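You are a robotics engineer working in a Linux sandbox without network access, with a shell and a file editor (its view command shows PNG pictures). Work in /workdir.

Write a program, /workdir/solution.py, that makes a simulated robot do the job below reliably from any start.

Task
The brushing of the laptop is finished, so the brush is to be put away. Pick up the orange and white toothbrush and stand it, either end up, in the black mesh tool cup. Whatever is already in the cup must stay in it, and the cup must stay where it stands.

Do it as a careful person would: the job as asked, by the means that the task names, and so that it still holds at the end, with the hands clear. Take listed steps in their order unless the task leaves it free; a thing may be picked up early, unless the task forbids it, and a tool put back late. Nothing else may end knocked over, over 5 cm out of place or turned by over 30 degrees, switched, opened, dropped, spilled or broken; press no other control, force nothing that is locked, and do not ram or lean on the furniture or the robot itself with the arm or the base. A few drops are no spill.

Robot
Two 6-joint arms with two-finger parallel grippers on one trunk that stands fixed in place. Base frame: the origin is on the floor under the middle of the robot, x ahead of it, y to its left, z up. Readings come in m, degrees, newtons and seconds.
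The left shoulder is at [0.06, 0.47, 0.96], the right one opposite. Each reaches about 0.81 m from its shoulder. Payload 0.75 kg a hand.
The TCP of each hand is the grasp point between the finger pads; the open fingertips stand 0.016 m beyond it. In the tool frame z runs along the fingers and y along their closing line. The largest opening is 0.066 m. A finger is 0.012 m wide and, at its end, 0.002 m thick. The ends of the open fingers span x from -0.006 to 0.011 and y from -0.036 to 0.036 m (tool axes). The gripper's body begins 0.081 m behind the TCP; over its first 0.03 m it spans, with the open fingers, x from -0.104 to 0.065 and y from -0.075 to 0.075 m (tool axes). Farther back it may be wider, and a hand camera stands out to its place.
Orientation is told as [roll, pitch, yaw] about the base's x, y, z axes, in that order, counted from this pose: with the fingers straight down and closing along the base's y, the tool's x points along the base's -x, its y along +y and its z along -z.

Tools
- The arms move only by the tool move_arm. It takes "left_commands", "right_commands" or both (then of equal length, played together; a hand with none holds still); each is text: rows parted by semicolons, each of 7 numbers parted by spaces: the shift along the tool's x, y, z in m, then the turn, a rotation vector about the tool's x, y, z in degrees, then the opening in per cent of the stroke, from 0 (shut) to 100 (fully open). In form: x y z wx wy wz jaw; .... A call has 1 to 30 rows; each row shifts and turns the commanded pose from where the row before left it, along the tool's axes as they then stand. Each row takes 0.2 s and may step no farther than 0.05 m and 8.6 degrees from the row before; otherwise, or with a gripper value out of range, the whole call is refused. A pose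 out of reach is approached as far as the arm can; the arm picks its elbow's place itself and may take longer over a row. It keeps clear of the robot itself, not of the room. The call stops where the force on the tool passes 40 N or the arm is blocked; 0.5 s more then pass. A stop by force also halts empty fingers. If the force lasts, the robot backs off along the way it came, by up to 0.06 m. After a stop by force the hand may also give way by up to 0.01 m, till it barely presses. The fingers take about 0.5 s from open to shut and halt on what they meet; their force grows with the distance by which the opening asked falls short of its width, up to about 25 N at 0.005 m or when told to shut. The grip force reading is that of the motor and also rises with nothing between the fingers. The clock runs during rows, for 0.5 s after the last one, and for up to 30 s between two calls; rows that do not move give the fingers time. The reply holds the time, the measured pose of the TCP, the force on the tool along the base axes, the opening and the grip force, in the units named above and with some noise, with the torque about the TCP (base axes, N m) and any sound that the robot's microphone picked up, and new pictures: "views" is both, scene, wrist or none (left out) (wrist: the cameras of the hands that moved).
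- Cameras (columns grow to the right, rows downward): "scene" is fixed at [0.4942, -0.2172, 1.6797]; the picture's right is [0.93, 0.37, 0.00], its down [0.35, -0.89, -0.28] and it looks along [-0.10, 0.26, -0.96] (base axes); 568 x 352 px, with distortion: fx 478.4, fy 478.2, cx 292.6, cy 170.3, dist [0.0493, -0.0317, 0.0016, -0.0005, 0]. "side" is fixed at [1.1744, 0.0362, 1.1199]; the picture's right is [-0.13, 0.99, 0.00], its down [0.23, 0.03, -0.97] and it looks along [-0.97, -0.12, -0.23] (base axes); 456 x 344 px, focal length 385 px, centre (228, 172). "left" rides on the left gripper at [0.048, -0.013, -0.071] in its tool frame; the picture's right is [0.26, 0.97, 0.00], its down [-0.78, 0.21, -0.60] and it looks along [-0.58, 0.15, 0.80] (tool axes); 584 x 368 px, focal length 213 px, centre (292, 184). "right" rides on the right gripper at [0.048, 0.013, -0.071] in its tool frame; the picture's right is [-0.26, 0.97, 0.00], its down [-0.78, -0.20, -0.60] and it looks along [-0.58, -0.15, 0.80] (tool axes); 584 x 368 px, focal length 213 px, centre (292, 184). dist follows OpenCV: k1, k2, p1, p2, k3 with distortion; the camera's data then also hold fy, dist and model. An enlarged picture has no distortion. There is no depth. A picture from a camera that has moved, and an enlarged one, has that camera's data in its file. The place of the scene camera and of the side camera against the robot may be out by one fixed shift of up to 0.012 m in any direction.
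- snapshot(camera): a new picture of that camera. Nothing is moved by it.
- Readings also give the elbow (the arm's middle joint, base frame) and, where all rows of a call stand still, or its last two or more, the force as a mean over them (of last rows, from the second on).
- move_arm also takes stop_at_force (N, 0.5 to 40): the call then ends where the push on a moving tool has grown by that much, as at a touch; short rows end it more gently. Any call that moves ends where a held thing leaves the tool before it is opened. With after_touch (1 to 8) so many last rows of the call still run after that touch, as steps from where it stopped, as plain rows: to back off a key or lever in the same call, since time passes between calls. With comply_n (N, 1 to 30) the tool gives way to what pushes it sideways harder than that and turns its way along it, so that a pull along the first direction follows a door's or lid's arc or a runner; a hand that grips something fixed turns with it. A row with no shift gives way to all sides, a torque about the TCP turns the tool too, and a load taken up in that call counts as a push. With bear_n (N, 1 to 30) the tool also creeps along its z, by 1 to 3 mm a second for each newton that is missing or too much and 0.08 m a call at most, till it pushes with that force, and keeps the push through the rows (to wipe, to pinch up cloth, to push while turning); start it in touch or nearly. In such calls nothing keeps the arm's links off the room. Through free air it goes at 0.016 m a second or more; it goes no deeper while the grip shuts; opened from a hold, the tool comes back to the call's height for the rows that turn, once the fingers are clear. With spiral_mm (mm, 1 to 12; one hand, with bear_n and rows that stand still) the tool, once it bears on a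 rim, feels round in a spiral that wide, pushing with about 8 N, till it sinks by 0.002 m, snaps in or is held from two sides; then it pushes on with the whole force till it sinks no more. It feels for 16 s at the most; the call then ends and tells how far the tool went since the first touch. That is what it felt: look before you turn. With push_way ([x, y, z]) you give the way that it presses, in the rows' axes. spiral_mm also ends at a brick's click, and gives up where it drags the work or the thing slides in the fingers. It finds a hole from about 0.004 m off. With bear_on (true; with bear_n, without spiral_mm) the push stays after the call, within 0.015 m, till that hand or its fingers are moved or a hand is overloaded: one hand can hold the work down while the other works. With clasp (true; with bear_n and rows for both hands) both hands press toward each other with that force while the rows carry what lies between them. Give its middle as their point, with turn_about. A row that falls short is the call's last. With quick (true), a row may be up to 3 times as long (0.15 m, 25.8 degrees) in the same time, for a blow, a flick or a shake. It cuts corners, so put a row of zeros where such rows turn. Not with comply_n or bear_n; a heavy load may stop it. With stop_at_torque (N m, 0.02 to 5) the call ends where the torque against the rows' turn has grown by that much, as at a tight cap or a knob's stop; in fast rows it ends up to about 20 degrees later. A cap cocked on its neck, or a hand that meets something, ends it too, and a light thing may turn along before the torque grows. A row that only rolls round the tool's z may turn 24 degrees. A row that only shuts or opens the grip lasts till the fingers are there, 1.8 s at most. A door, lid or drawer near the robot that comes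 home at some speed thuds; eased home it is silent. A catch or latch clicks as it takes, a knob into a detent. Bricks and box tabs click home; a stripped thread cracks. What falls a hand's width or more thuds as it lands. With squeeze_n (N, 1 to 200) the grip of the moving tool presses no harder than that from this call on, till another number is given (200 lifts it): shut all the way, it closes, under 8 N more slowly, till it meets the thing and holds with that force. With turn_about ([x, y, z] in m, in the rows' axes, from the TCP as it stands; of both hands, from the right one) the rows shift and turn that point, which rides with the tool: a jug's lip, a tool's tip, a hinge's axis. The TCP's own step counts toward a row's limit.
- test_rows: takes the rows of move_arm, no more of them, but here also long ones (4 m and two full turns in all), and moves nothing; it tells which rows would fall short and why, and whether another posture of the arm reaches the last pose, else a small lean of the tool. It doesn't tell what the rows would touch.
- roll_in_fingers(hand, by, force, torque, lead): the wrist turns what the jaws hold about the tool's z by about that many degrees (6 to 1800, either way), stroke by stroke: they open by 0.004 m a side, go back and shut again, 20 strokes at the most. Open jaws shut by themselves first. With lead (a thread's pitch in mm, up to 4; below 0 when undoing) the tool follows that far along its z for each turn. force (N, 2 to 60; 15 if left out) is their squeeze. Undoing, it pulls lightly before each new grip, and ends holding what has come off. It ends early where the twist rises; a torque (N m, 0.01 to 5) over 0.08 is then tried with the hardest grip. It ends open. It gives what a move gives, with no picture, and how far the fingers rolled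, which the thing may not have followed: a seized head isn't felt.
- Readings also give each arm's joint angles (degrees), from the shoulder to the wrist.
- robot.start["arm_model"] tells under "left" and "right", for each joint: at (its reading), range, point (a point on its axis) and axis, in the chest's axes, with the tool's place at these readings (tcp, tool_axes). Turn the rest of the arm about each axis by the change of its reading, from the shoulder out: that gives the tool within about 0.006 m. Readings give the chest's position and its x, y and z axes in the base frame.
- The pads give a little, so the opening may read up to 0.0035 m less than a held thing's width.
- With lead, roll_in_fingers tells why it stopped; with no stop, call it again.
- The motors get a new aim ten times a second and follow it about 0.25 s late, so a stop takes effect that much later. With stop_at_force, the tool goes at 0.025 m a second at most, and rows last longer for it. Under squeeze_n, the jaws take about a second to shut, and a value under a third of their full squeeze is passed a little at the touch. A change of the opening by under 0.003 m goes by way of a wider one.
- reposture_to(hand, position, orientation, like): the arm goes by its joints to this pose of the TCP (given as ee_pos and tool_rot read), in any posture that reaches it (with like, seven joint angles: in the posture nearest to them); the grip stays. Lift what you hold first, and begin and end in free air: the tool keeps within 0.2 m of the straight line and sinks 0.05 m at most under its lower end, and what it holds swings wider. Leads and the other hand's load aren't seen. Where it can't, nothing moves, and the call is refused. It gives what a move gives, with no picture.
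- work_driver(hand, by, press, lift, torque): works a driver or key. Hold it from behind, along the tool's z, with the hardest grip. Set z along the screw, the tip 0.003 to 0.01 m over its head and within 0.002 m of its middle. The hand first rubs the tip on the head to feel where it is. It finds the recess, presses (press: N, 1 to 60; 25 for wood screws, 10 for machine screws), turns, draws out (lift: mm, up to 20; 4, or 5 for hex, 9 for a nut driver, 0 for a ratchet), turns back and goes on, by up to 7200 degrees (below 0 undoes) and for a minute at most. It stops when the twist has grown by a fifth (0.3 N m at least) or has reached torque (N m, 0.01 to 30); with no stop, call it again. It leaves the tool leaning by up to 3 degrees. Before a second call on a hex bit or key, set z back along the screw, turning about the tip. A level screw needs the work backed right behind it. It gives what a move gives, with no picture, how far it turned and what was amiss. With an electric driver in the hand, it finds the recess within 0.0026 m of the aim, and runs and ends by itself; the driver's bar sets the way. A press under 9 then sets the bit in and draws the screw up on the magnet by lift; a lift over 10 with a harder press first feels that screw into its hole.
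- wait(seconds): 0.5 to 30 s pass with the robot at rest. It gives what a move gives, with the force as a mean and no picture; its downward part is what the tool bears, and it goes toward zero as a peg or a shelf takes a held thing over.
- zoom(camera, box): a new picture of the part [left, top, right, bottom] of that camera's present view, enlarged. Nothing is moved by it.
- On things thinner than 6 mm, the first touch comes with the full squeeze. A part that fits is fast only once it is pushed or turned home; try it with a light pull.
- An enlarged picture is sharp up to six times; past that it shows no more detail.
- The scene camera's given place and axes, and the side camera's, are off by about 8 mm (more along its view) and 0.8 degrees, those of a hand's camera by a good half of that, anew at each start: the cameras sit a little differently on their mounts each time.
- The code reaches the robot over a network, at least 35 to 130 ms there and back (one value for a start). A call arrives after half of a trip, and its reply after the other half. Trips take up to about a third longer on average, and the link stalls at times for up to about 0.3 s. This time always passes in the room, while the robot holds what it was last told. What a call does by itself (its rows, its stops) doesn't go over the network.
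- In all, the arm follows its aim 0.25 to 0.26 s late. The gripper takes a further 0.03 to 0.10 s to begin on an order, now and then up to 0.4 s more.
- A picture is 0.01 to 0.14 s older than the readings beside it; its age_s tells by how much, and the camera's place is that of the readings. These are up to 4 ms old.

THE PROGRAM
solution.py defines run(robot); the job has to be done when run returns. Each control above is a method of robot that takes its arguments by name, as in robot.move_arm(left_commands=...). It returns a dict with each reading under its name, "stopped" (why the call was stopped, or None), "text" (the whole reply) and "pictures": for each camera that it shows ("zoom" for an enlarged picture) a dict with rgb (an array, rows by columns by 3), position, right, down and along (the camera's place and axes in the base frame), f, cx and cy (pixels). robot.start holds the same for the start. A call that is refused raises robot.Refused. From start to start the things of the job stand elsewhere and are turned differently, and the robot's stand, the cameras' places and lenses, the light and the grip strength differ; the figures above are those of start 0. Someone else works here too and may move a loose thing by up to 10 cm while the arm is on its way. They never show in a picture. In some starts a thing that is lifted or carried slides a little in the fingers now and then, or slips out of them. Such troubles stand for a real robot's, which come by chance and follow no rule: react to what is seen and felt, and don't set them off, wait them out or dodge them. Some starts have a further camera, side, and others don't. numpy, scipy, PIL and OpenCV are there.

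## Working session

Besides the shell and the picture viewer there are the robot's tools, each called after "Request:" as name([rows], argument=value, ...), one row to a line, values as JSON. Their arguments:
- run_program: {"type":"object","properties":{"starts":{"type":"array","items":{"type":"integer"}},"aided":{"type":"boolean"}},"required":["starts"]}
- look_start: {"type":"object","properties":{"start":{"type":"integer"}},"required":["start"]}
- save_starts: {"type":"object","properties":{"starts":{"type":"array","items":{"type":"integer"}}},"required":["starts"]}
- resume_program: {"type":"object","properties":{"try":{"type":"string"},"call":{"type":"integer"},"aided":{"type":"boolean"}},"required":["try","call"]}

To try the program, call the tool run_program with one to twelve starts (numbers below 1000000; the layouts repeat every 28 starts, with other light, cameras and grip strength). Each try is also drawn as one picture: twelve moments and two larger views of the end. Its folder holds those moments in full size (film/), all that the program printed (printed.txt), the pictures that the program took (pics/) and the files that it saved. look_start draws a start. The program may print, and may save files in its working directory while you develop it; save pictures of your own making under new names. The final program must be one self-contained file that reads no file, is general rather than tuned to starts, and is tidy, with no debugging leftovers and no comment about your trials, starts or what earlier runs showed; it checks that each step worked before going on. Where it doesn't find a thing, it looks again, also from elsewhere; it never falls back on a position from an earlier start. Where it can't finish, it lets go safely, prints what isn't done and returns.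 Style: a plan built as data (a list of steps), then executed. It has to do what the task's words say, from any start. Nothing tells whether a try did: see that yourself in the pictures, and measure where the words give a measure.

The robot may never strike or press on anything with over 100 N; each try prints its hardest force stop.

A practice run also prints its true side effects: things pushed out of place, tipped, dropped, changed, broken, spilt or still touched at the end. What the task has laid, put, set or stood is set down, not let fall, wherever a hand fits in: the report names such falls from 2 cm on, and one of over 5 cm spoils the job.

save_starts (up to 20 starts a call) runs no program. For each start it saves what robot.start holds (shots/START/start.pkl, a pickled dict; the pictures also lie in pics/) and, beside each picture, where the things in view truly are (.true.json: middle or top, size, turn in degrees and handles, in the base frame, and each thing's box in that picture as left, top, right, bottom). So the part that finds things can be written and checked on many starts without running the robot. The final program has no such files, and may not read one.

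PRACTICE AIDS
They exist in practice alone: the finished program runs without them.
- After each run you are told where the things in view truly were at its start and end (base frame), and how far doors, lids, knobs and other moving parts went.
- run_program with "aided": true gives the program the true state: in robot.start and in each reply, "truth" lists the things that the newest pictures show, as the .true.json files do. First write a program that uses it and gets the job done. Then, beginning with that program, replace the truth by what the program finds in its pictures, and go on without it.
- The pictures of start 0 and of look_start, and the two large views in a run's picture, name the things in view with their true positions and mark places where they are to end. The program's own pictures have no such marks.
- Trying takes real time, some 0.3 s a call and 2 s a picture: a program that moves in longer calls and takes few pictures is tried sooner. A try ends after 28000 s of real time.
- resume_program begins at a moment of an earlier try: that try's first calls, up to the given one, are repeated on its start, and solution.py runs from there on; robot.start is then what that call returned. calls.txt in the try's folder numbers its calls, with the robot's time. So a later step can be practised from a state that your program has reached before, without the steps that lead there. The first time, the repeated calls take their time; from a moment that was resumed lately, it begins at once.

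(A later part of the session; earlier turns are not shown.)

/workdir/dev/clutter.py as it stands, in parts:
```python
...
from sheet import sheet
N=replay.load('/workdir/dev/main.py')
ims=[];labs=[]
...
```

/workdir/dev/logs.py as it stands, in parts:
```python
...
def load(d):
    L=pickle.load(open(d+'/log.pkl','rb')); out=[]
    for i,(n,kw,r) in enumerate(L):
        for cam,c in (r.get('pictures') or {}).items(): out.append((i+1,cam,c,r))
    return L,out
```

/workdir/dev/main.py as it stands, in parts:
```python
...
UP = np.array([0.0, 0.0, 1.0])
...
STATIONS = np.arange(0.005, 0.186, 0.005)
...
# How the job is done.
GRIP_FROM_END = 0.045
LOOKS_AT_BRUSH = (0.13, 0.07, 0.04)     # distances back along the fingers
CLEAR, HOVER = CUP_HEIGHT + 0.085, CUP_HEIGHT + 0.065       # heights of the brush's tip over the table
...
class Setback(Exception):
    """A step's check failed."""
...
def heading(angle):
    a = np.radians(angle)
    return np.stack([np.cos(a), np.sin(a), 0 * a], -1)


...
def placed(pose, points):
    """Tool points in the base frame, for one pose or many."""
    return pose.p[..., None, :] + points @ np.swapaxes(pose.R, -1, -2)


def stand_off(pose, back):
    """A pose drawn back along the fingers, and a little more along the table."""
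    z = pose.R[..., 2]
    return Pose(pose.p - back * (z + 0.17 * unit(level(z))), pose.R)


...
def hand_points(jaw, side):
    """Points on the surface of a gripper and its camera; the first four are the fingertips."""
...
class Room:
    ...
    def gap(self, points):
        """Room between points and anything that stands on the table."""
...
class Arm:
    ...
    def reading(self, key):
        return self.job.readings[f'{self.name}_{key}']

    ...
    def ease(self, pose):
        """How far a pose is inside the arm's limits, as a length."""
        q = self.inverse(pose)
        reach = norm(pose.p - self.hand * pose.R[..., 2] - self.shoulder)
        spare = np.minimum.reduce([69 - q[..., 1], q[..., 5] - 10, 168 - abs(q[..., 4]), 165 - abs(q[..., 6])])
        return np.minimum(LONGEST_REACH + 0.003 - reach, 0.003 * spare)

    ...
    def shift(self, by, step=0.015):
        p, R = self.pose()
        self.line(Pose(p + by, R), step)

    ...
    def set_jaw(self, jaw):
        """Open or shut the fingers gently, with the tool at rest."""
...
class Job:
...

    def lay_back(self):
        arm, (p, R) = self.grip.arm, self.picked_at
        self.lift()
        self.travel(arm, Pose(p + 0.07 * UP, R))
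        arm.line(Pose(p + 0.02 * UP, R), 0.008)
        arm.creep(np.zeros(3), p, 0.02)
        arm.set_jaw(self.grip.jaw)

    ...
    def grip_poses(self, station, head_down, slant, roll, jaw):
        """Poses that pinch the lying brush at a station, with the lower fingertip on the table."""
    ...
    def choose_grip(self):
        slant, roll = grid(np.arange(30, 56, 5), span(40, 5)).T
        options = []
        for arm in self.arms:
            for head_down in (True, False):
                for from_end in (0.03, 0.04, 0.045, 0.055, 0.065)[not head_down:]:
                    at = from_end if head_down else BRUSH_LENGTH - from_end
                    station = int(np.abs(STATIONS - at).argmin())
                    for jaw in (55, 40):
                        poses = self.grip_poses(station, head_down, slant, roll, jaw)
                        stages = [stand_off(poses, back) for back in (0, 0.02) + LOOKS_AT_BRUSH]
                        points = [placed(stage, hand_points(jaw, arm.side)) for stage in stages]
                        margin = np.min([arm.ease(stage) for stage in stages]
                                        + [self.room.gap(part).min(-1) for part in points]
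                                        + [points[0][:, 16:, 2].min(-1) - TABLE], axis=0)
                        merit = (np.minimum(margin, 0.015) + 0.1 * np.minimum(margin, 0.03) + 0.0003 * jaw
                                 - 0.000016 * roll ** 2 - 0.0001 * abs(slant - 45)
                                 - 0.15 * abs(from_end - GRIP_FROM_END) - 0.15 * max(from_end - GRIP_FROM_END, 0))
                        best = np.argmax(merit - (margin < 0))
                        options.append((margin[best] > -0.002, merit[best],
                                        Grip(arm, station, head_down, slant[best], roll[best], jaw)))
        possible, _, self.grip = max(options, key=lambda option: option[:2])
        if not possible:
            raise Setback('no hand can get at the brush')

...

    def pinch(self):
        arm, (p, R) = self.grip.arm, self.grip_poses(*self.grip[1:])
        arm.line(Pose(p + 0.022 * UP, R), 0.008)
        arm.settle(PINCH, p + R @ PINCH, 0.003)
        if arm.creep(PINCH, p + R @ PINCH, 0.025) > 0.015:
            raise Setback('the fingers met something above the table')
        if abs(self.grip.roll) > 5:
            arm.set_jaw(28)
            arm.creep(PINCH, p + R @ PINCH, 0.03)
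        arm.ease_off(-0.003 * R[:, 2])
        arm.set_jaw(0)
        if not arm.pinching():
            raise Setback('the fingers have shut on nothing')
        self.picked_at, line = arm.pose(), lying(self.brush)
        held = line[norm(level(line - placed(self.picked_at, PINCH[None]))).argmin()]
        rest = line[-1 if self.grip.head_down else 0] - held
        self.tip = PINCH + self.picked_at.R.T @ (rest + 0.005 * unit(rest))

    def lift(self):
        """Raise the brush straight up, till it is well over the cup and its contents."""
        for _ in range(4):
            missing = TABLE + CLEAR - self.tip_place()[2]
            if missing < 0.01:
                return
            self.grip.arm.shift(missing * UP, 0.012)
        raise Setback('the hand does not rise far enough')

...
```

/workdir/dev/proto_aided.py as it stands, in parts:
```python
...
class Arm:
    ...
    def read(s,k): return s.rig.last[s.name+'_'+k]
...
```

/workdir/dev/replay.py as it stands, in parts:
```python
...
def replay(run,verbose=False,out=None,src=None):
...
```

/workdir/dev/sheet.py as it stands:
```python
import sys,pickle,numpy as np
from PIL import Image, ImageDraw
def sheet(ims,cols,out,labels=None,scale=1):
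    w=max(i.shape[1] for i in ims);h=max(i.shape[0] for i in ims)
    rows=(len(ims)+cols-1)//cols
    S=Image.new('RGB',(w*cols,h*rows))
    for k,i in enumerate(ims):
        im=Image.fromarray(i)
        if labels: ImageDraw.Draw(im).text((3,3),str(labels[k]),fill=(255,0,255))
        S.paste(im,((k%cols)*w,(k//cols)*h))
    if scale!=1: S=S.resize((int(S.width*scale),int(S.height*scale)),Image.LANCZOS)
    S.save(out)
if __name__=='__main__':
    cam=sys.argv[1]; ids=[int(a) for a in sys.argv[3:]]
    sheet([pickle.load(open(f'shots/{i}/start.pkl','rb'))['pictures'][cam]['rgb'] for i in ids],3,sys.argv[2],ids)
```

Request:
run_program(starts=[22,27,5,13], aided=true)

```text
start 22: the program ran to its end; ended at 190 s after 130 calls; force stops 0; side effects: none; picture: runs/018_start22/film.png
truly, at the start (base frame, m): orange toothbrush middle [0.598, -0.023, 0.777], turned 172.0 degrees; mesh tool cup middle [0.58, -0.13, 0.82], turned -90.0 degrees; teal precision screwdriver middle [0.574, -0.146, 0.84], turned -98.0 degrees; grey precision screwdriver middle [0.59, -0.123, 0.83], turned -143.0 degrees; wad of old tape middle [0.569, -0.211, 0.775]; right click key middle [0.541, 0.227, 0.787], slid to -0.0 (shut 0.0, open 0.001); wad of old tape middle [0.55, -0.48, 0.775]
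truly, at the end (base frame, m): orange toothbrush middle [0.564, -0.109, 0.855], turned 173.0 degrees; mesh tool cup middle [0.58, -0.13, 0.82], turned -90.0 degrees; row of bristles middle [0.519, -0.101, 0.934], turned to 0.0 degrees (shut -55.0, open 55.0); row of bristles middle [0.52, -0.101, 0.932], turned to 0.0 degrees (shut -55.0, open 55.0); row of bristles middle [0.522, -0.102, 0.929], turned to 0.0 degrees (shut -55.0, open 55.0); row of bristles middle [0.523, -0.102, 0.926], turned to 0.0 degrees (shut -55.0, open 55.0); row of bristles middle [0.525, -0.102, 0.924], turned to 0.0 degrees (shut -55.0, open 55.0); row of bristles middle [0.526, -0.102, 0.921], turned to 0.0 degrees (shut -55.0, open 55.0); row of bristles middle [0.528, -0.102, 0.919], turned to 0.0 degrees (shut -55.0, open 55.0); row of bristles middle [0.529, -0.103, 0.916], turned to 0.0 degrees (shut -55.0, open 55.0); teal precision screwdriver middle [0.574, -0.146, 0.84], turned -98.0 degrees; right click key middle [0.541, 0.227, 0.787], slid to -0.0 (shut 0.0, open 0.001); touchpad middle [0.568, 0.246, 0.787], slid to -0.0 (shut 0.0, open 0.001); wad of old tape middle [0.55, -0.48, 0.775]; wad of old tape middle [0.569, -0.211, 0.775]; grey precision screwdriver middle [0.591, -0.123, 0.83], turned -142.0 degrees
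truly, parts that move: right click key slides from 0 (shut) to 1 (open) mm: -0 at the start, -0 to -0 on the way, -0 at the end; touchpad slides from 0 (shut) to 1 (open) mm: -0 at the start, -0 to -0 on the way, -0 at the end; home key slides from 0 (shut) to 1 (open) mm: -0 at the start, -0 to -0 on the way, -0 at the end; fn key slides from 0 (shut) to 1 (open) mm: -0 at the start, -0 to -0 on the way, -0 at the end; left alt key slides from 0 (shut) to 1 (open) mm: -0 at the start, -0 to -0 on the way, -0 at the end; left ctrl key slides from 0 (shut) to 1 (open) mm: -0 at the start, -0 to -0 on the way, -0 at the end; row of bristles turns from -55 (shut) to 55 (open) degrees: -0 at the start, -0 to -0 on the way, -0 at the end; row of bristles turns from -55 (shut) to 55 (open) degrees: -0 at the start, -0 to -0 on the way, -0 at the end
FAULT brush [ 5.0000e-03  3.1000e-02 -1.4773e+01  0.0000e+00]
IN PLACE -0.06 0.79
Could not reach for the brush: the brush has been moved.
IN PLACE 0.77 0.78
Could not aim its tip: FAULT.
Could not aim its tip: FAULT.
Could not aim its tip: FAULT.
IN PLACE 0.78 0.78
The toothbrush stands in the cup.

start 27: the program ran to its end; ended at 268 s after 204 calls; force stops 0; side effects: toothbrush on the floor; picture: runs/018_start27/film.png
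truly, at the start (base frame, m): orange toothbrush middle [0.589, 0.04, 0.779], turned 177.0 degrees; mesh tool cup middle [0.58, -0.13, 0.82], turned -90.0 degrees; teal precision screwdriver middle [0.574, -0.146, 0.84], turned -98.0 degrees; grey precision screwdriver middle [0.59, -0.123, 0.83], turned -143.0 degrees; right click key middle [0.54, 0.227, 0.787], slid to -0.0 (shut 0.0, open 0.001); touchpad middle [0.568, 0.246, 0.787], slid to -0.0 (shut 0.0, open 0.001); wad of old tape middle [0.569, -0.211, 0.775]; down arrow key middle [0.598, 0.126, 0.787], slid to -0.0 (shut 0.0, open 0.001); left arrow key middle [0.598, 0.146, 0.787], slid to -0.0 (shut 0.0, open 0.001); right arrow key middle [0.597, 0.106, 0.787], slid to -0.0 (shut 0.0, open 0.001); right ctrl key middle [0.608, 0.165, 0.787], slid to -0.0 (shut 0.0, open 0.001); up arrow key middle [0.61, 0.125, 0.787], slid to -0.0 (shut 0.0, open 0.001); page up key middle [0.61, 0.146, 0.787], slid to -0.0 (shut 0.0, open 0.001); page down key middle [0.609, 0.105, 0.787], slid to -0.0 (shut 0.0, open 0.001); menu key middle [0.609, 0.183, 0.787], slid to -0.0 (shut 0.0, open 0.001); right alt key middle [0.609, 0.199, 0.787], slid to -0.0 (shut 0.0, open 0.001)
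truly, at the end (base frame, m): orange toothbrush middle [0.31, 0.111, 0.007], turned 80.0 degrees; mesh tool cup middle [0.58, -0.13, 0.82], turned -90.0 degrees; teal precision screwdriver middle [0.574, -0.146, 0.84], turned -98.0 degrees; right click key middle [0.54, 0.227, 0.787], slid to -0.0 (shut 0.0, open 0.001); touchpad middle [0.568, 0.246, 0.787], slid to -0.0 (shut 0.0, open 0.001); wad of old tape middle [0.55, -0.48, 0.775]; wad of old tape middle [0.569, -0.211, 0.775]; fn key middle [0.612, 0.329, 0.787], slid to -0.0 (shut 0.0, open 0.001); home key middle [0.612, 0.314, 0.787], slid to -0.0 (shut 0.0, open 0.001); left ctrl key middle [0.612, 0.348, 0.787], slid to -0.0 (shut 0.0, open 0.001); left alt key middle [0.611, 0.297, 0.787], slid to -0.0 (shut 0.0, open 0.001); grey precision screwdriver middle [0.59, -0.123, 0.83], turned -143.0 degrees; space key middle [0.61, 0.248, 0.787], slid to -0.0 (shut 0.0, open 0.001); letter z key middle [0.629, 0.319, 0.787], slid to -0.0 (shut 0.0, open 0.001); left shift key middle [0.63, 0.343, 0.787], slid to -0.0 (shut 0.0, open 0.001); letter x key middle [0.629, 0.3, 0.787], slid to -0.0 (shut 0.0, open 0.001)
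truly, parts that move: right click key slides from 0 (shut) to 1 (open) mm: -0 at the start, -0 to -0 on the way, -0 at the end; touchpad slides from 0 (shut) to 1 (open) mm: -0 at the start, -0 to -0 on the way, -0 at the end; down arrow key slides from 0 (shut) to 1 (open) mm: -0 at the start, -0 to -0 on the way, -0 at the end; left arrow key slides from 0 (shut) to 1 (open) mm: -0 at the start, -0 to -0 on the way, -0 at the end; right arrow key slides from 0 (shut) to 1 (open) mm: -0 at the start, -0 to -0 on the way, -0 at the end; right ctrl key slides from 0 (shut) to 1 (open) mm: -0 at the start, -0 to -0 on the way, -0 at the end; up arrow key slides from 0 (shut) to 1 (open) mm: -0 at the start, -0 to -0 on the way, -0 at the end; page up key slides from 0 (shut) to 1 (open) mm: -0 at the start, -0 to -0 on the way, -0 at the end
FAULT brush [-4.300e-02  3.000e-03  8.738e+00  0.000e+00]
IN PLACE 0.03 0.84
Could not reach for the brush: the brush has been moved.
IN PLACE 0.84 0.84
Could not aim its tip: FAULT.
Could not aim its tip: FAULT.
Could not aim its tip: FAULT.
IN PLACE 0.80 0.81
Could not lean it toward the free side: the brush has left the fingers.
Could not find the cup and the brush: the brush is not to be seen.
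Could not find the cup and the brush: the brush is not to be seen.
Could not find the cup and the brush: the brush is not to be seen.
Not done: the toothbrush was not seen to stand in the cup.

start 5: the program ran to its end; ended at 188 s after 132 calls; force stops 0; side effects: none; picture: runs/018_start5/film.png
truly, at the start (base frame, m): orange toothbrush middle [0.535, -0.027, 0.779], turned -180.0 degrees; mesh tool cup middle [0.53, -0.13, 0.82], turned -90.0 degrees; teal precision screwdriver middle [0.524, -0.146, 0.84], turned -98.0 degrees; grey precision screwdriver middle [0.54, -0.123, 0.83], turned -143.0 degrees; wad of old tape middle [0.519, -0.211, 0.775]; right click key middle [0.49, 0.227, 0.787], slid to -0.0 (shut 0.0, open 0.001); right arrow key middle [0.547, 0.106, 0.787], slid to -0.0 (shut 0.0, open 0.001); down arrow key middle [0.548, 0.126, 0.787], slid to -0.0 (shut 0.0, open 0.001); left arrow key middle [0.548, 0.146, 0.787], slid to -0.0 (shut 0.0, open 0.001); page down key middle [0.559, 0.105, 0.787], slid to -0.0 (shut 0.0, open 0.001); wad of old tape middle [0.5, -0.48, 0.775]; up arrow key middle [0.56, 0.125, 0.787], slid to -0.0 (shut 0.0, open 0.001); touchpad middle [0.518, 0.246, 0.787], slid to -0.0 (shut 0.0, open 0.001); page up key middle [0.56, 0.146, 0.787], slid to -0.0 (shut 0.0, open 0.001); right ctrl key middle [0.558, 0.165, 0.787], slid to -0.0 (shut 0.0, open 0.001); menu key middle [0.559, 0.183, 0.787], slid to -0.0 (shut 0.0, open 0.001)
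truly, at the end (base frame, m): orange toothbrush middle [0.512, -0.128, 0.851], turned -169.0 degrees; mesh tool cup middle [0.53, -0.13, 0.82], turned -90.0 degrees; row of bristles middle [0.463, -0.137, 0.928], turned to 0.0 degrees (shut -55.0, open 55.0); row of bristles middle [0.465, -0.136, 0.925], turned to 0.0 degrees (shut -55.0, open 55.0); row of bristles middle [0.467, -0.136, 0.923], turned to 0.0 degrees (shut -55.0, open 55.0); row of bristles middle [0.468, -0.136, 0.92], turned to 0.0 degrees (shut -55.0, open 55.0); row of bristles middle [0.47, -0.136, 0.918], turned to 0.0 degrees (shut -55.0, open 55.0); row of bristles middle [0.472, -0.135, 0.916], turned to 0.0 degrees (shut -55.0, open 55.0); row of bristles middle [0.473, -0.135, 0.913], turned to 0.0 degrees (shut -55.0, open 55.0); row of bristles middle [0.475, -0.135, 0.911], turned to 0.0 degrees (shut -55.0, open 55.0); teal precision screwdriver middle [0.525, -0.145, 0.839], turned -99.0 degrees; right click key middle [0.49, 0.227, 0.787], slid to -0.0 (shut 0.0, open 0.001); touchpad middle [0.518, 0.246, 0.787], slid to -0.0 (shut 0.0, open 0.001); wad of old tape middle [0.5, -0.48, 0.775]; wad of old tape middle [0.519, -0.211, 0.775]; grey precision screwdriver middle [0.542, -0.122, 0.831], turned -140.0 degrees
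truly, parts that move: right click key slides from 0 (shut) to 1 (open) mm: -0 at the start, -0 to -0 on the way, -0 at the end; right arrow key slides from 0 (shut) to 1 (open) mm: -0 at the start, -0 to -0 on the way, -0 at the end; down arrow key slides from 0 (shut) to 1 (open) mm: -0 at the start, -0 to -0 on the way, -0 at the end; left arrow key slides from 0 (shut) to 1 (open) mm: -0 at the start, -0 to -0 on the way, -0 at the end; page down key slides from 0 (shut) to 1 (open) mm: -0 at the start, -0 to -0 on the way, -0 at the end; up arrow key slides from 0 (shut) to 1 (open) mm: -0 at the start, -0 to -0 on the way, -0 at the end; touchpad slides from 0 (shut) to 1 (open) mm: -0 at the start, -0 to -0 on the way, -0 at the end; page up key slides from 0 (shut) to 1 (open) mm: -0 at the start, -0 to -0 on the way, -0 at the end
FAULT brush [-1.000e-03  1.200e-02  2.724e+00  0.000e+00]
IN PLACE -0.35 0.83
Could not reach for the brush: the brush has been moved.
IN PLACE 0.84 0.84
Could not aim its tip: FAULT.
Could not aim its tip: FAULT.
Could not aim its tip: FAULT.
IN PLACE 0.83 0.83
The toothbrush stands in the cup.

start 13: the program ran to its end; ended at 211 s after 137 calls; force stops 0; side effects: none; picture: runs/018_start13/film.png
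truly, at the start (base frame, m): orange toothbrush middle [0.521, -0.032, 0.777], turned 5.0 degrees; mesh tool cup middle [0.53, -0.13, 0.82], turned -90.0 degrees; teal precision screwdriver middle [0.524, -0.146, 0.84], turned -98.0 degrees; grey precision screwdriver middle [0.54, -0.123, 0.83], turned -143.0 degrees; right arrow key middle [0.547, 0.106, 0.787], slid to -0.0 (shut 0.0, open 0.001); right click key middle [0.49, 0.227, 0.787], slid to -0.0 (shut 0.0, open 0.001); down arrow key middle [0.548, 0.126, 0.787], slid to -0.0 (shut 0.0, open 0.001); page down key middle [0.559, 0.105, 0.787], slid to -0.0 (shut 0.0, open 0.001); left arrow key middle [0.548, 0.146, 0.787], slid to -0.0 (shut 0.0, open 0.001); up arrow key middle [0.56, 0.125, 0.787], slid to -0.0 (shut 0.0, open 0.001); wad of old tape middle [0.519, -0.211, 0.775]; page up key middle [0.56, 0.146, 0.787], slid to -0.0 (shut 0.0, open 0.001); right ctrl key middle [0.558, 0.165, 0.787], slid to -0.0 (shut 0.0, open 0.001); right shift key middle [0.575, 0.119, 0.787], slid to -0.0 (shut 0.0, open 0.001); touchpad middle [0.518, 0.246, 0.787], slid to -0.0 (shut 0.0, open 0.001); slash key middle [0.576, 0.153, 0.787], slid to -0.0 (shut 0.0, open 0.001)
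truly, at the end (base frame, m): orange toothbrush middle [0.508, -0.134, 0.853], turned 26.0 degrees; mesh tool cup middle [0.53, -0.13, 0.82], turned -90.0 degrees; teal precision screwdriver middle [0.524, -0.146, 0.84], turned -98.0 degrees; right click key middle [0.49, 0.227, 0.787], slid to -0.0 (shut 0.0, open 0.001); touchpad middle [0.518, 0.246, 0.787], slid to -0.0 (shut 0.0, open 0.001); wad of old tape middle [0.5, -0.48, 0.775]; wad of old tape middle [0.519, -0.211, 0.775]; grey precision screwdriver middle [0.541, -0.123, 0.83], turned -142.0 degrees; space key middle [0.56, 0.248, 0.787], slid to -0.0 (shut 0.0, open 0.001); left shift key middle [0.58, 0.343, 0.787], slid to -0.0 (shut 0.0, open 0.001); caps lock key middle [0.597, 0.347, 0.787], slid to -0.0 (shut 0.0, open 0.001); open laptop middle [0.58, 0.227, 0.779], turned -91.0 degrees; right ctrl key middle [0.558, 0.165, 0.787], slid to -0.0 (shut 0.0, open 0.001); left arrow key middle [0.548, 0.146, 0.787], slid to -0.0 (shut 0.0, open 0.001); row of bristles middle [0.547, -0.117, 0.801], turned to -0.0 degrees (shut -55.0, open 55.0); comma key middle [0.576, 0.19, 0.787], slid to -0.0 (shut 0.0, open 0.001)
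truly, parts that move: right arrow key slides from 0 (shut) to 1 (open) mm: -0 at the start, -0 to -0 on the way, -0 at the end; right click key slides from 0 (shut) to 1 (open) mm: -0 at the start, -0 to -0 on the way, -0 at the end; down arrow key slides from 0 (shut) to 1 (open) mm: -0 at the start, -0 to -0 on the way, -0 at the end; page down key slides from 0 (shut) to 1 (open) mm: -0 at the start, -0 to -0 on the way, -0 at the end; left arrow key slides from 0 (shut) to 1 (open) mm: -0 at the start, -0 to -0 on the way, -0 at the end; up arrow key slides from 0 (shut) to 1 (open) mm: -0 at the start, -0 to -0 on the way, -0 at the end; page up key slides from 0 (shut) to 1 (open) mm: -0 at the start, -0 to -0 on the way, -0 at the end; right ctrl key slides from 0 (shut) to 1 (open) mm: -0 at the start, -0 to -0 on the way, -0 at the end
FAULT brush [ 0.009  0.009 -7.999  0.   ]
IN PLACE -0.08 0.79
Could not reach for the brush: the brush has been moved.
IN PLACE 0.79 0.80
Could not aim its tip: FAULT.
Could not aim its tip: FAULT.
Could not aim its tip: FAULT.
IN PLACE 0.77 0.77
The toothbrush stands in the cup.
```

```bash
cd /workdir; cat > dev/trace.py <<'E'
"""trace.py RUN FIRST LAST: raw log lines with the brush in the tool frame"""
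import sys,pickle,numpy as np
sys.path.insert(0,'/workdir/dev')
from scipy.spatial.transform import Rotation
np.set_printoptions(precision=3,suppress=True,linewidth=200)
s,L=pickle.load(open(sys.argv[1]+'/log.pkl','rb'))
for i,(n,k,r) in enumerate(L,1):
    if n!='move_arm' or not isinstance(r,dict) or not int(sys.argv[2])<=i<=int(sys.argv[3]): continue
    a='left' if 'left_commands' in k else 'right'
    b=next((t for t in r.get('truth',[]) if t['name']=='orange toothbrush'),None)
    R=Rotation.from_euler('xyz',r[a+'_tool_rot'],degrees=True).as_matrix()@np.diag([-1.,1,-1]); p=np.array(r[a+'_ee_pos'])
    print(i,'t%.1f'%r['clock'],'n',k[a+'_commands'].count(';')+1,(p*1000).round().astype(int),'w',r[a+'_grip_width'],'f',r[a+'_finger_force'],b and (b['centre'],b['yaw'],b['tilt'],b['foot_top_z'][0]),b and (R.T@(b['centre']-p)*1000).round().astype(int),r['stopped'] or '',r.get('heard',''))
E
python3 - <<'E'
import pickle
s,L=pickle.load(open('/workdir/runs/018_start27/log.pkl','rb'))
print([(i,r['stopped'],r.get('heard')) for i,(n,k,r) in enumerate(L,1) if isinstance(r,dict) and (r.get('stopped') or r.get('heard'))])
E
python3 dev/trace.py runs/018_start27 1 200 | awk '{for(i=1;i<=NF;i++) if($i=="w" && $(i+1)<0.02) print}' | cut -c1-210 | head -50
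```

```text
[(122, 'stopped in row 2 (left hand): the held thing left the tool; the commanded pose is now the measured one', 'thud, thud')]
35 t47.3 n 4 [527  52 783] w 0.0103 f 31.5 ([0.589, 0.038, 0.779], 179.0, 2, 0.768) [-48 -17  38]  
36 t51.5 n 18 [528  52 977] w 0.0103 f 31.8 ([0.59, 0.045, 0.974], -178.0, 2, 0.962) [-49 -11  37]  
38 t58.6 n 30 [ 500  -87 1053] w 0.0102 f 31.2 ([0.52, -0.12, 1.007], 159.0, 114, 0.917) [-36  20  44]  
39 t59.7 n 2 [ 491  -99 1059] w 0.0102 f 31.3 ([0.515, -0.126, 1.015], 177.0, 116, 0.927) [-31  18  44]  
41 t62.4 n 4 [ 513  -89 1073] w 0.0102 f 31.4 ([0.532, -0.112, 1.02], 177.0, 107, 0.927) [-35  12  48]  
43 t64.1 n 1 [ 516  -96 1072] w 0.0102 f 31.4 ([0.535, -0.119, 1.019], 177.0, 107, 0.925) [-35  11  48]  
44 t65.7 n 5 [ 514  -97 1039] w 0.0102 f 31.6 ([0.532, -0.12, 0.986], 180.0, 106, 0.892) [-35  13  48]  
46 t68.3 n 6 [ 512  -96 1098] w 0.0102 f 31.8 ([0.532, -0.116, 1.045], 179.0, 107, 0.952) [-36   9  47]  
48 t70.0 n 3 [ 507  -94 1060] w 0.0099 f 30.6 ([0.527, -0.118, 1.012], 173.0, 111, 0.92) [-35  14  44]  
50 t71.8 n 2 [ 508  -94 1065] w 0.0099 f 30.8 ([0.529, -0.119, 1.018], 171.0, 112, 0.926) [-34  14  44]  
51 t73.7 n 6 [ 506  -93 1036] w 0.0099 f 30.6 ([0.525, -0.119, 0.987], 172.0, 112, 0.895) [-35  15  44]  
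53 t76.7 n 8 [ 504  -94 1093] w 0.0099 f 30.5 ([0.525, -0.119, 1.045], 171.0, 112, 0.953) [-35  13  44]  
55 t78.5 n 3 [ 509  -91 1062] w 0.0099 f 30.3 ([0.528, -0.115, 1.01], 178.0, 109, 0.917) [-36  13  47]  
57 t80.3 n 2 [ 512  -97 1068] w 0.0099 f 30.8 ([0.531, -0.121, 1.016], 176.0, 109, 0.923) [-36  12  47]  
58 t82.1 n 6 [ 510  -96 1037] w 0.0099 f 30.7 ([0.528, -0.12, 0.985], 179.0, 108, 0.892) [-35  14  47]  
60 t85.1 n 8 [ 508  -96 1095] w 0.0099 f 30.5 ([0.529, -0.118, 1.044], 177.0, 109, 0.951) [-36  10  46]  
61 t91.8 n 30 [ 526   11 1002] w 0.0098 f 30.1 ([0.569, -0.041, 0.991], 133.0, 25, 0.967) [-54  -8  40]  
62 t95.0 n 13 [525  52 854] w 0.0098 f 29.8 ([0.588, 0.037, 0.85], 178.0, 3, 0.839) [-50 -19  37]  
63 t97.1 n 7 [528  52 803] w 0.0098 f 30.0 ([0.59, 0.035, 0.799], 177.0, 4, 0.788) [-49 -21  37]  
64 t97.9 n 1 [528  53 800] w 0.0098 f 30.1 ([0.59, 0.035, 0.796], 177.0, 4, 0.784) [-49 -21  37]  
65 t98.7 n 1 [527  54 794] w 0.0098 f 30.2 ([0.589, 0.037, 0.79], 177.0, 3, 0.779) [-49 -20  37]  
66 t99.7 n 2 [528  51 795] w 0.0098 f 30.2 ([0.591, 0.034, 0.792], 177.0, 4, 0.78) [-49 -21  37]  
67 t100.5 n 1 [528  52 792] w 0.0098 f 29.9 ([0.591, 0.035, 0.788], 177.0, 4, 0.777) [-49 -21  37]  
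68 t101.7 n 2 [529  52 789] w 0.0098 f 30.6 ([0.591, 0.035, 0.786], 177.0, 4, 0.773) [-49 -21  36]  
69 t102.6 n 1 [528  52 785] w 0.0098 f 29.4 ([0.59, 0.035, 0.781], 177.0, 4, 0.769) [-49 -21  37]  
70 t103.4 n 1 [528  53 783] w 0.0098 f 30.6 ([0.59, 0.035, 0.779], 177.0, 4, 0.767) [-49 -21  37]  
71 t104.2 n 1 [528  52 783] w 0.0098 f 30.0 ([0.59, 0.035, 0.779], 177.0, 4, 0.767) [-48 -21  37]  
72 t105.0 n 1 [529  52 783] w 0.0098 f 30.1 ([0.591, 0.034, 0.78], 177.0, 4, 0.767) [-49 -22  36]  
73 t105.9 n 1 [529  52 783] w 0.0098 f 30.4 ([0.591, 0.034, 0.78], 177.0, 4, 0.767) [-49 -22  36]  
103 t142.5 n 4 [517  54 784] w 0.0189 f 0.1 ([0.591, 0.043, 0.777], 179.0, 83, 0.767) [-54 -24  46]  
104 t143.5 n 2 [517  55 781] w 0.0186 f 0.1 ([0.591, 0.044, 0.777], 179.0, 83, 0.767) [-55 -24  45]  
105 t144.3 n 1 [517  55 781] w 0.0186 f 0.0 ([0.591, 0.044, 0.777], 179.0, 83, 0.767) [-55 -24  45]  
106 t145.3 n 2 [517  55 781] w 0.0183 f 0.0 ([0.591, 0.044, 0.777], 179.0, 83, 0.767) [-55 -24  45]  
107 t146.2 n 1 [516  55 782] w 0.0187 f 0.1 ([0.591, 0.044, 0.777], 179.0, 83, 0.767) [-56 -24  45]  
108 t147.0 n 1 [516  56 782] w 0.0187 f 0.2 ([0.591, 0.044, 0.777], 179.0, 83, 0.767) [-56 -24  45]  
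109 t148.6 n 4 [516  56 782] w 0.0154 f 33.3 ([0.592, 0.051, 0.777], -176.0, 82, 0.767) [-57 -18  48]  
110 t153.4 n 20 [514  58 964] w 0.0154 f 33.0 ([0.587, 0.062, 0.961], -173.0, 83, 0.951) [-55  -9  47]  
112 t160.6 n 30 [ 500  -82 1063] w 0.0107 f 28.0 ([0.536, -0.101, 1.01], -174.0, 95, 0.921) [-36 -10  56]  
113 t161.8 n 3 [ 484  -99 1067] w 0.0107 f 27.9 ([0.529, -0.116, 1.022], -167.0, 111, 0.943) [-31 -10  58]  
115 t164.7 n 6 [ 496  -94 1076] w 0.0106 f 27.4 ([0.528, -0.125, 1.021], 161.0, 81, 0.932) [-43  -8  55]  
117 t166.4 n 2 [ 493  -83 1071] w 0.0106 f 26.9 ([0.524, -0.114, 1.016], 162.0, 81, 0.926) [-43  -8  55]  
118 t168.2 n 6 [ 496  -81 1049] w 0.0106 f 27.5 ([0.527, -0.114, 0.994], 161.0, 81, 0.903) [-44  -7  55]  
120 t170.7 n 5 [ 520  -88 1055] w 0.0102 f 26.5 ([0.545, -0.112, 0.992], 162.0, 84, 0.898) [-43 -15  56]  
122 t172.3 n 2 [ 521  -90 1047] w 0.0 f 25.9 ([0.238, 0.114, 0.057], 88.0, 51, 0.042) [-880 -567   83] stopped in row 2 (left hand): the held thing left the tool; the commanded pose is now the measured one thud
123 t178.8 n 29 [ 280  338 1092] w 0.0 f 25.6 ([0.31, 0.111, 0.007], 80.0, 152, -0.01) [   6 -189 1093]  
139 t190.4 n 12 [ 430  143 1009] w 0.0 f 25.6 ([0.31, 0.111, 0.007], 80.0, 152, -0.01) [469 -87 890]  
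141 t194.6 n 17 [ 280  420 1081] w 0.0 f 26.8 ([0.31, 0.111, 0.007], 80.0, 152, -0.01) [   2 -280 1082]  
149 t207.6 n 5 [ 283  330 1076] w 0.0 f 25.6 ([0.31, 0.111, 0.007], 80.0, 152, -0.01) [ -42 -231 1067]  
166 t220.2 n 10 [ 428  142 1016] w 0.0 f 25.9 ([0.31, 0.111, 0.007], 80.0, 152, -0.01) [493 -91 884]  
168 t224.3 n 17 [ 284  420 1082] w 0.0 f 25.8 ([0.31, 0.111, 0.007], 80.0, 152, -0.01) [   0 -290 1080]  
```

```bash
cd /workdir; cat > dev/pinches.py <<'E'
"""every pinch in the aided logs: planned station, width at the pinch and at the end of the hold"""
import sys,io,contextlib,pickle,glob,re,numpy as np
sys.path.insert(0,'/workdir/dev')
from scipy.spatial.transform import Rotation
rows=[]
for f in sorted(glob.glob('/workdir/runs/*/log.pkl')):
    run=f.split('/')[-2]
    if run<'010' or run[:3] in('016','015'): continue
    s,L=pickle.load(open(f,'rb')); cur=None
    for i,(n,k,r) in enumerate(L,1):
        if n!='move_arm' or not isinstance(r,dict): continue
        a='left' if 'left_commands' in k else 'right'; w=r[a+'_grip_width']; jaw=float(k[a+'_commands'].split()[-1])
        b=next((t for t in r.get('truth',[]) if t['name']=='orange toothbrush'),None)
        held=jaw==0 and 0.0012<w<0.022
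        if held and cur is None and b:
            R=Rotation.from_euler('xyz',r[a+'_tool_rot'],degrees=True).as_matrix()@np.diag([-1.,1,-1]); p=np.array(r[a+'_ee_pos'])+R@[0.004,0,0.009]
            ax=np.array([np.cos(np.radians(b['yaw'])),np.sin(np.radians(b['yaw'])),0]); st=(p-b['centre'])@ax+0.095
            cur=[run,st,b['tilt'],w,w]; rows.append(cur)
        elif held and cur: cur[4]=w
        elif not held: cur=None
for end in (0,1):
    print('head end' if end else 'handle end')
    print('; '.join('%s s%.0f t%d w%.1f>%.1f'%(r[0][1:].replace('_start','/'),(190-1000*r[1]) if end else 1000*r[1],r[2],1000*r[3],1000*r[4]) for r in sorted(rows,key=lambda r:-r[1] if end else r[1]) if (r[1]>0.095)==end))
E
python3 dev/pinches.py
python3 - <<'E'
import pickle,sys,cv2,numpy as np
sys.path.insert(0,'/workdir/dev')
from sheet import sheet
s,L=pickle.load(open('/workdir/runs/018_start27/log.pkl','rb'))
ims=[];labs=[]
for i,(n,k,r) in enumerate(L,1):
    if 80<i<123 and n in('snapshot','zoom'):
        for c,p in r['pictures'].items():
            if c=='left' or i>108: ims.append(cv2.resize(p['rgb'],(584,368))); labs.append(str(i))
sheet(ims,3,'/tmp/b.png',labs)
E
```

```text
handle end
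13/25 s13 t83 w9.4>9.4; 14/6 s14 t152 w10.2>10.0; 17/6 s18 t75 w9.7>9.8; 14/6 s21 t83 w10.2>10.2; 10/17 s23 t83 w9.7>9.4; 10/14 s33 t82 w10.0>10.1; 18/13 s35 t83 w10.7>10.5; 18/13 s36 t83 w10.6>10.2; 10/36 s41 t82 w10.8>10.7; 10/15 s41 t75 w10.1>10.1; 13/39 s41 t52 w10.3>10.3; 11/36 s41 t81 w10.5>10.4; 14/9 s43 t83 w10.9>10.9; 11/15 s44 t83 w10.6>10.4; 14/9 s44 t83 w10.7>10.3; 13/21 s48 t83 w10.2>10.4; 17/23 s49 t83 w10.6>10.3; 13/23 s50 t83 w10.5>11.0; 13/26 s57 t83 w10.4>10.3; 11/19 s57 t52 w10.4>10.3
head end
17/27 s19 t1 w12.8>12.6; 18/27 s22 t82 w15.4>10.2; 14/12 s30 t177 w11.1>10.1; 13/27 s35 t1 w10.0>10.0; 18/27 s35 t2 w10.3>9.8; 11/20 s36 t81 w5.2>5.1; 10/18 s40 t83 w12.0>5.5; 13/24 s42 t79 w5.5>5.5; 14/22 s44 t87 w5.4>5.3; 18/22 s44 t86 w5.1>5.2; 14/12 s45 t110 w5.5>5.5; 14/3 s45 t83 w6.1>6.0; 13/22 s45 t85 w5.0>5.3; 14/22 s45 t98 w5.0>5.0; 18/22 s45 t104 w5.0>5.0; 18/5 s47 t1 w6.5>6.5; 17/22 s49 t82 w6.0>6.0; 14/3 s50 t84 w10.9>10.9; 10/16 s53 t127 w6.4>6.2; 17/50 s55 t83 w11.5>9.8; 18/5 s60 t2 w7.1>7.0
```

View /tmp/b.png

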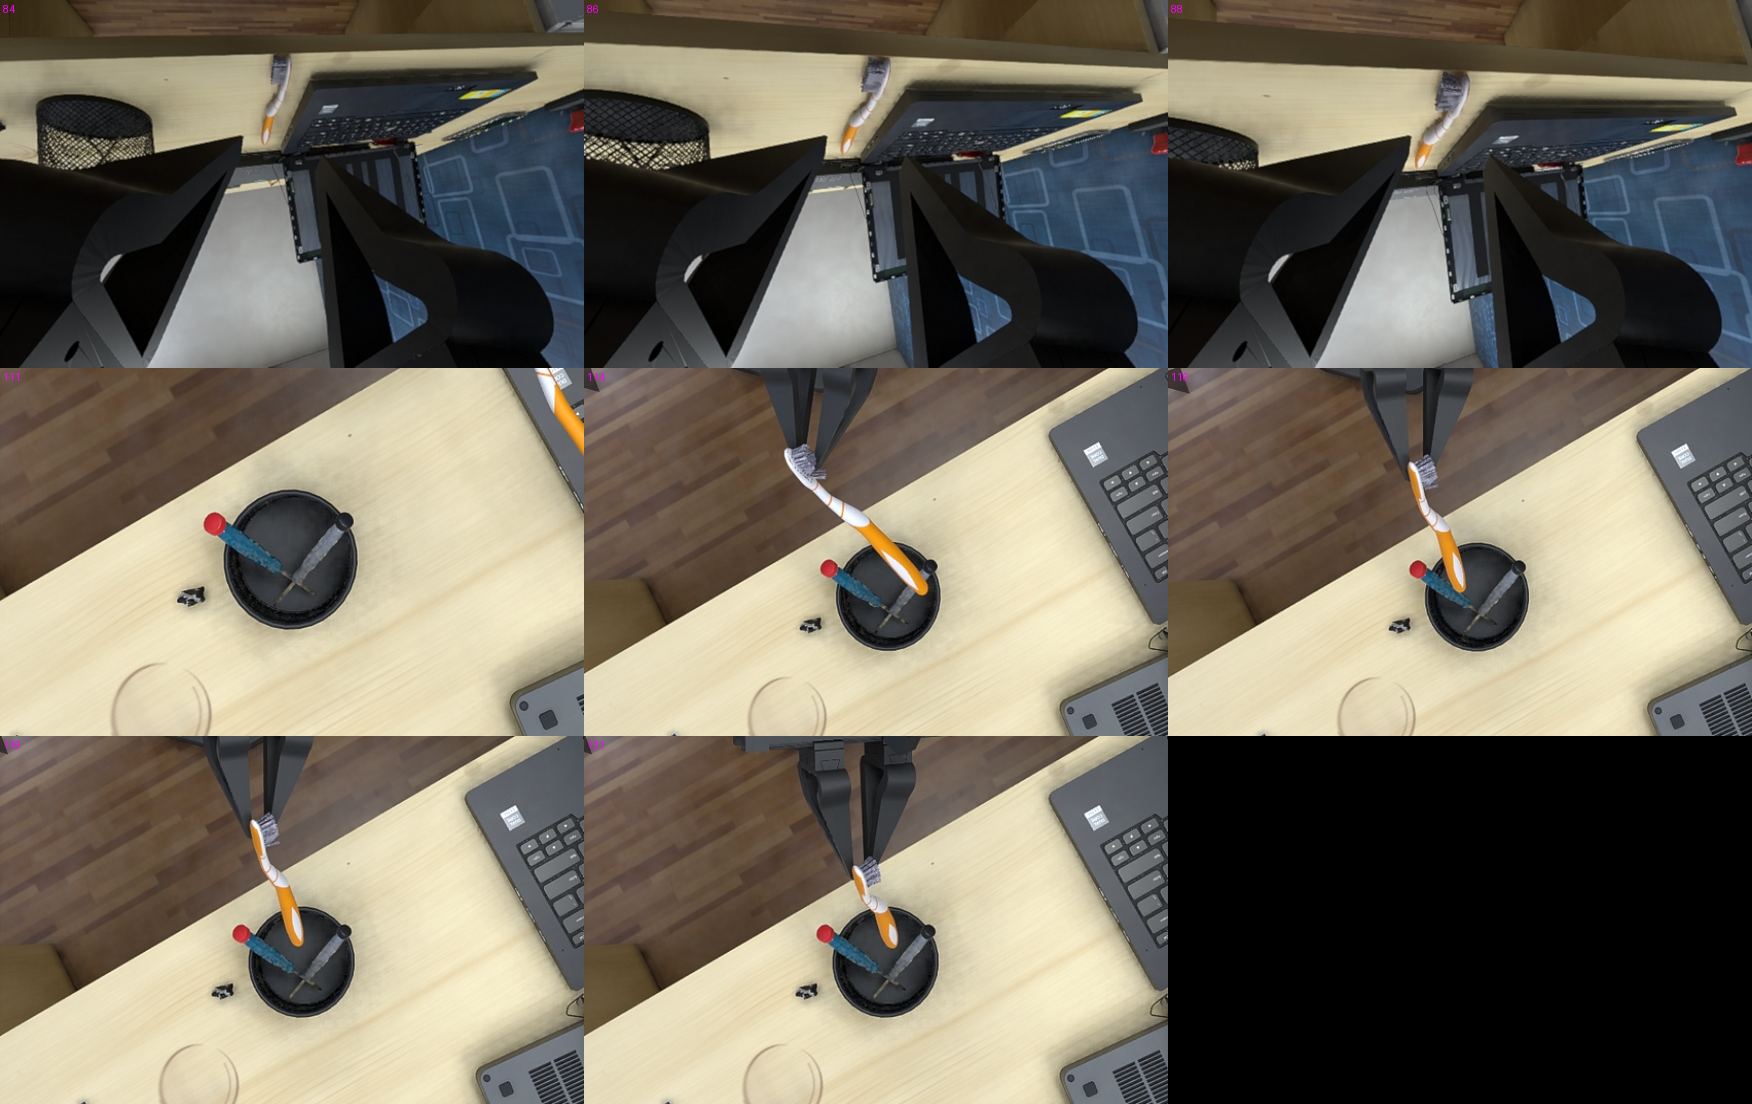

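```bash
cd /workdir; cp dev/main.py dev/main_v5.py; python3 - <<'E'
s=open('dev/main.py').read()
def rep(a,b):
    global s
    assert s.count(a)==1,(a,s.count(a))
    s=s.replace(a,b)
rep("GRIP_FROM_END = 0.045\n","""HANDLE_GRIPS = (0.045, 0.04, 0.055, 0.035, 0.065)       # distances from the brush's end, the best first
NECK_GRIPS = (0.055, 0.05, 0.065, 0.045)
NECK_WIDTH = 0.009                      # a wider pinch at that end is on the head
""")
rep("""            for head_down in (True, False):
                for from_end in (0.03, 0.04, 0.045, 0.055, 0.065)[not head_down:]:
""","""            for head_down, places in ((True, HANDLE_GRIPS), (False, NECK_GRIPS)):
                for rank, from_end in enumerate(places):
""")
rep("""                                 - 0.000016 * roll ** 2 - 0.0001 * abs(slant - 45)
                                 - 0.15 * abs(from_end - GRIP_FROM_END) - 0.15 * max(from_end - GRIP_FROM_END, 0))
""","""                                 - 0.000016 * roll ** 2 - 0.0001 * abs(slant - 45) - 0.0015 * rank)
""")
rep("""    def pinch(self):
        arm, (p, R) = self.grip.arm, self.grip_poses(*self.grip[1:])
""","""    def close_fingers(self):
        arm, (p, R) = self.grip.arm, self.grip_poses(*self.grip[1:])
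""")
rep("""            raise Setback('the fingers have shut on nothing')
        self.picked_at""","""            raise Setback('the fingers have shut on nothing')

    def pinch(self):
        \"\"\"Bristles give no firm hold, so a pinch on the head is taken again farther down the neck.\"\"\"
        arm = self.grip.arm
        self.close_fingers()
        for _ in range(2):
            if self.grip.head_down or arm.reading('grip_width') < NECK_WIDTH:
                break
            arm.set_jaw(self.grip.jaw)
            arm.shift(0.015 * UP, 0.008)
            self.brush = self.brush - np.r_[0.01 * heading(self.brush[2]), 0]
            self.close_fingers()
        self.picked_at""")
# move close_fingers out of the steps' section
a=s.index("    def close_fingers(self):"); b=s.index("    def pinch(self):")
block=s[a:b]; s=s[:a]+s[b:]
rep("    def lay_back(self):\n",block+"    def lay_back(self):\n")
open('dev/main.py','w').write(s)
E
cat > dev/grips.py <<'E'
"""chosen grip and its margin for logged surveys, for several sources"""
import sys,io,contextlib,glob,numpy as np
sys.path.insert(0,'/workdir/dev')
import replay
orig=replay.load
class Stop(BaseException): pass
res={}
def load(p):
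    m=orig(p)
    def approach(job): res['job']=job; res['m']=m; raise Stop
    m.PLAN=[s._replace(action=approach) if 'reach' in s.name else s for s in m.PLAN]
    return m
replay.load=load
seen=set()
for f in sorted(glob.glob('/workdir/runs/01[0-4]*/log.pkl')):
    n=int(f.split('start')[1].split('/')[0])%28
    if n in seen: continue
    seen.add(n); out=[]
    for src in sys.argv[1:]:
        try:
            with contextlib.redirect_stdout(io.StringIO()): replay.replay(f[:-8],src=src)
        except Stop: pass
        m,job=res['m'],res['job']
        try: job.choose_grip()
        except m.Setback as e: out.append(str(e)); continue
        g=job.grip; P=job.grip_poses(*g[1:]); st=[m.stand_off(P,b) for b in (0,.02)+m.LOOKS_AT_BRUSH]
        e=min(g.arm.ease(x) for x in st); gap=min(job.room.gap(m.placed(x,m.hand_points(g.jaw,g.arm.side))).min() for x in st)
        at=m.STATIONS[g.station]
        out.append('%s %s %2.0f sl%d r%+3d j%d ease%3.0f gap%3.0f'%(g.arm.name[0],'hand' if g.head_down else 'neck',1000*min(at,.19-at),g.slant,g.roll,g.jaw,1000*e,1000*gap))
    print('%2d'%n,' | '.join(out))
E
python3 dev/grips.py dev/main_v5.py dev/main.py
```

```text
14 r hand 45 sl45 r -5 j55 ease 50 gap 23 | r hand 45 sl45 r -5 j55 ease 50 gap 23
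15 l hand 40 sl45 r-20 j55 ease 24 gap 16 | l hand 45 sl45 r-20 j55 ease 23 gap 14
16 r neck 45 sl45 r -5 j55 ease 32 gap 19 | r neck 55 sl45 r -5 j55 ease 24 gap 19
17 r hand 30 sl50 r -5 j55 ease 63 gap 16 | r hand 40 sl50 r-15 j55 ease 57 gap 16
18 r neck 45 sl45 r +0 j55 ease 29 gap 26 | r neck 55 sl45 r +0 j55 ease 21 gap 24
 8 l hand 45 sl45 r +0 j55 ease 41 gap 45 | l hand 45 sl45 r +0 j55 ease 41 gap 45
19 r hand 45 sl45 r +0 j55 ease 32 gap 24 | r hand 45 sl45 r +0 j55 ease 32 gap 24
20 l neck 45 sl45 r +0 j55 ease 50 gap 22 | l neck 55 sl45 r +0 j55 ease 48 gap 17
21 l hand 45 sl45 r -5 j55 ease 24 gap 23 | l hand 45 sl45 r -5 j55 ease 24 gap 23
 6 r hand 30 sl50 r-15 j55 ease 51 gap 15 | r hand 45 sl45 r-20 j55 ease 43 gap 14
23 r hand 45 sl45 r +5 j55 ease 24 gap 31 | r hand 45 sl45 r +5 j55 ease 24 gap 31
 9 l hand 45 sl45 r -5 j55 ease 26 gap 17 | l hand 45 sl45 r -5 j55 ease 26 gap 17
22 l neck 45 sl45 r -5 j55 ease 20 gap 38 | l neck 55 sl45 r -5 j55 ease 16 gap 29
24 l neck 45 sl40 r +5 j55 ease 21 gap 18 | l neck 55 sl40 r +5 j55 ease 16 gap 18
25 r hand 30 sl45 r -5 j55 ease 52 gap 18 | r hand 45 sl50 r-10 j55 ease 42 gap 14
26 r hand 45 sl50 r-10 j55 ease 57 gap 15 | r hand 45 sl50 r-10 j55 ease 57 gap 15
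27 l neck 45 sl35 r +5 j40 ease 27 gap 12 | l neck 50 sl45 r +0 j55 ease 38 gap  6
11 l hand 45 sl45 r +0 j55 ease 50 gap 44 | l hand 45 sl45 r +0 j55 ease 50 gap 44
12 r neck 45 sl45 r -5 j55 ease 53 gap 19 | r neck 55 sl45 r -5 j55 ease 46 gap 16
 3 r neck 45 sl45 r +0 j55 ease 33 gap 27 | r neck 55 sl45 r +0 j55 ease 25 gap 24
```

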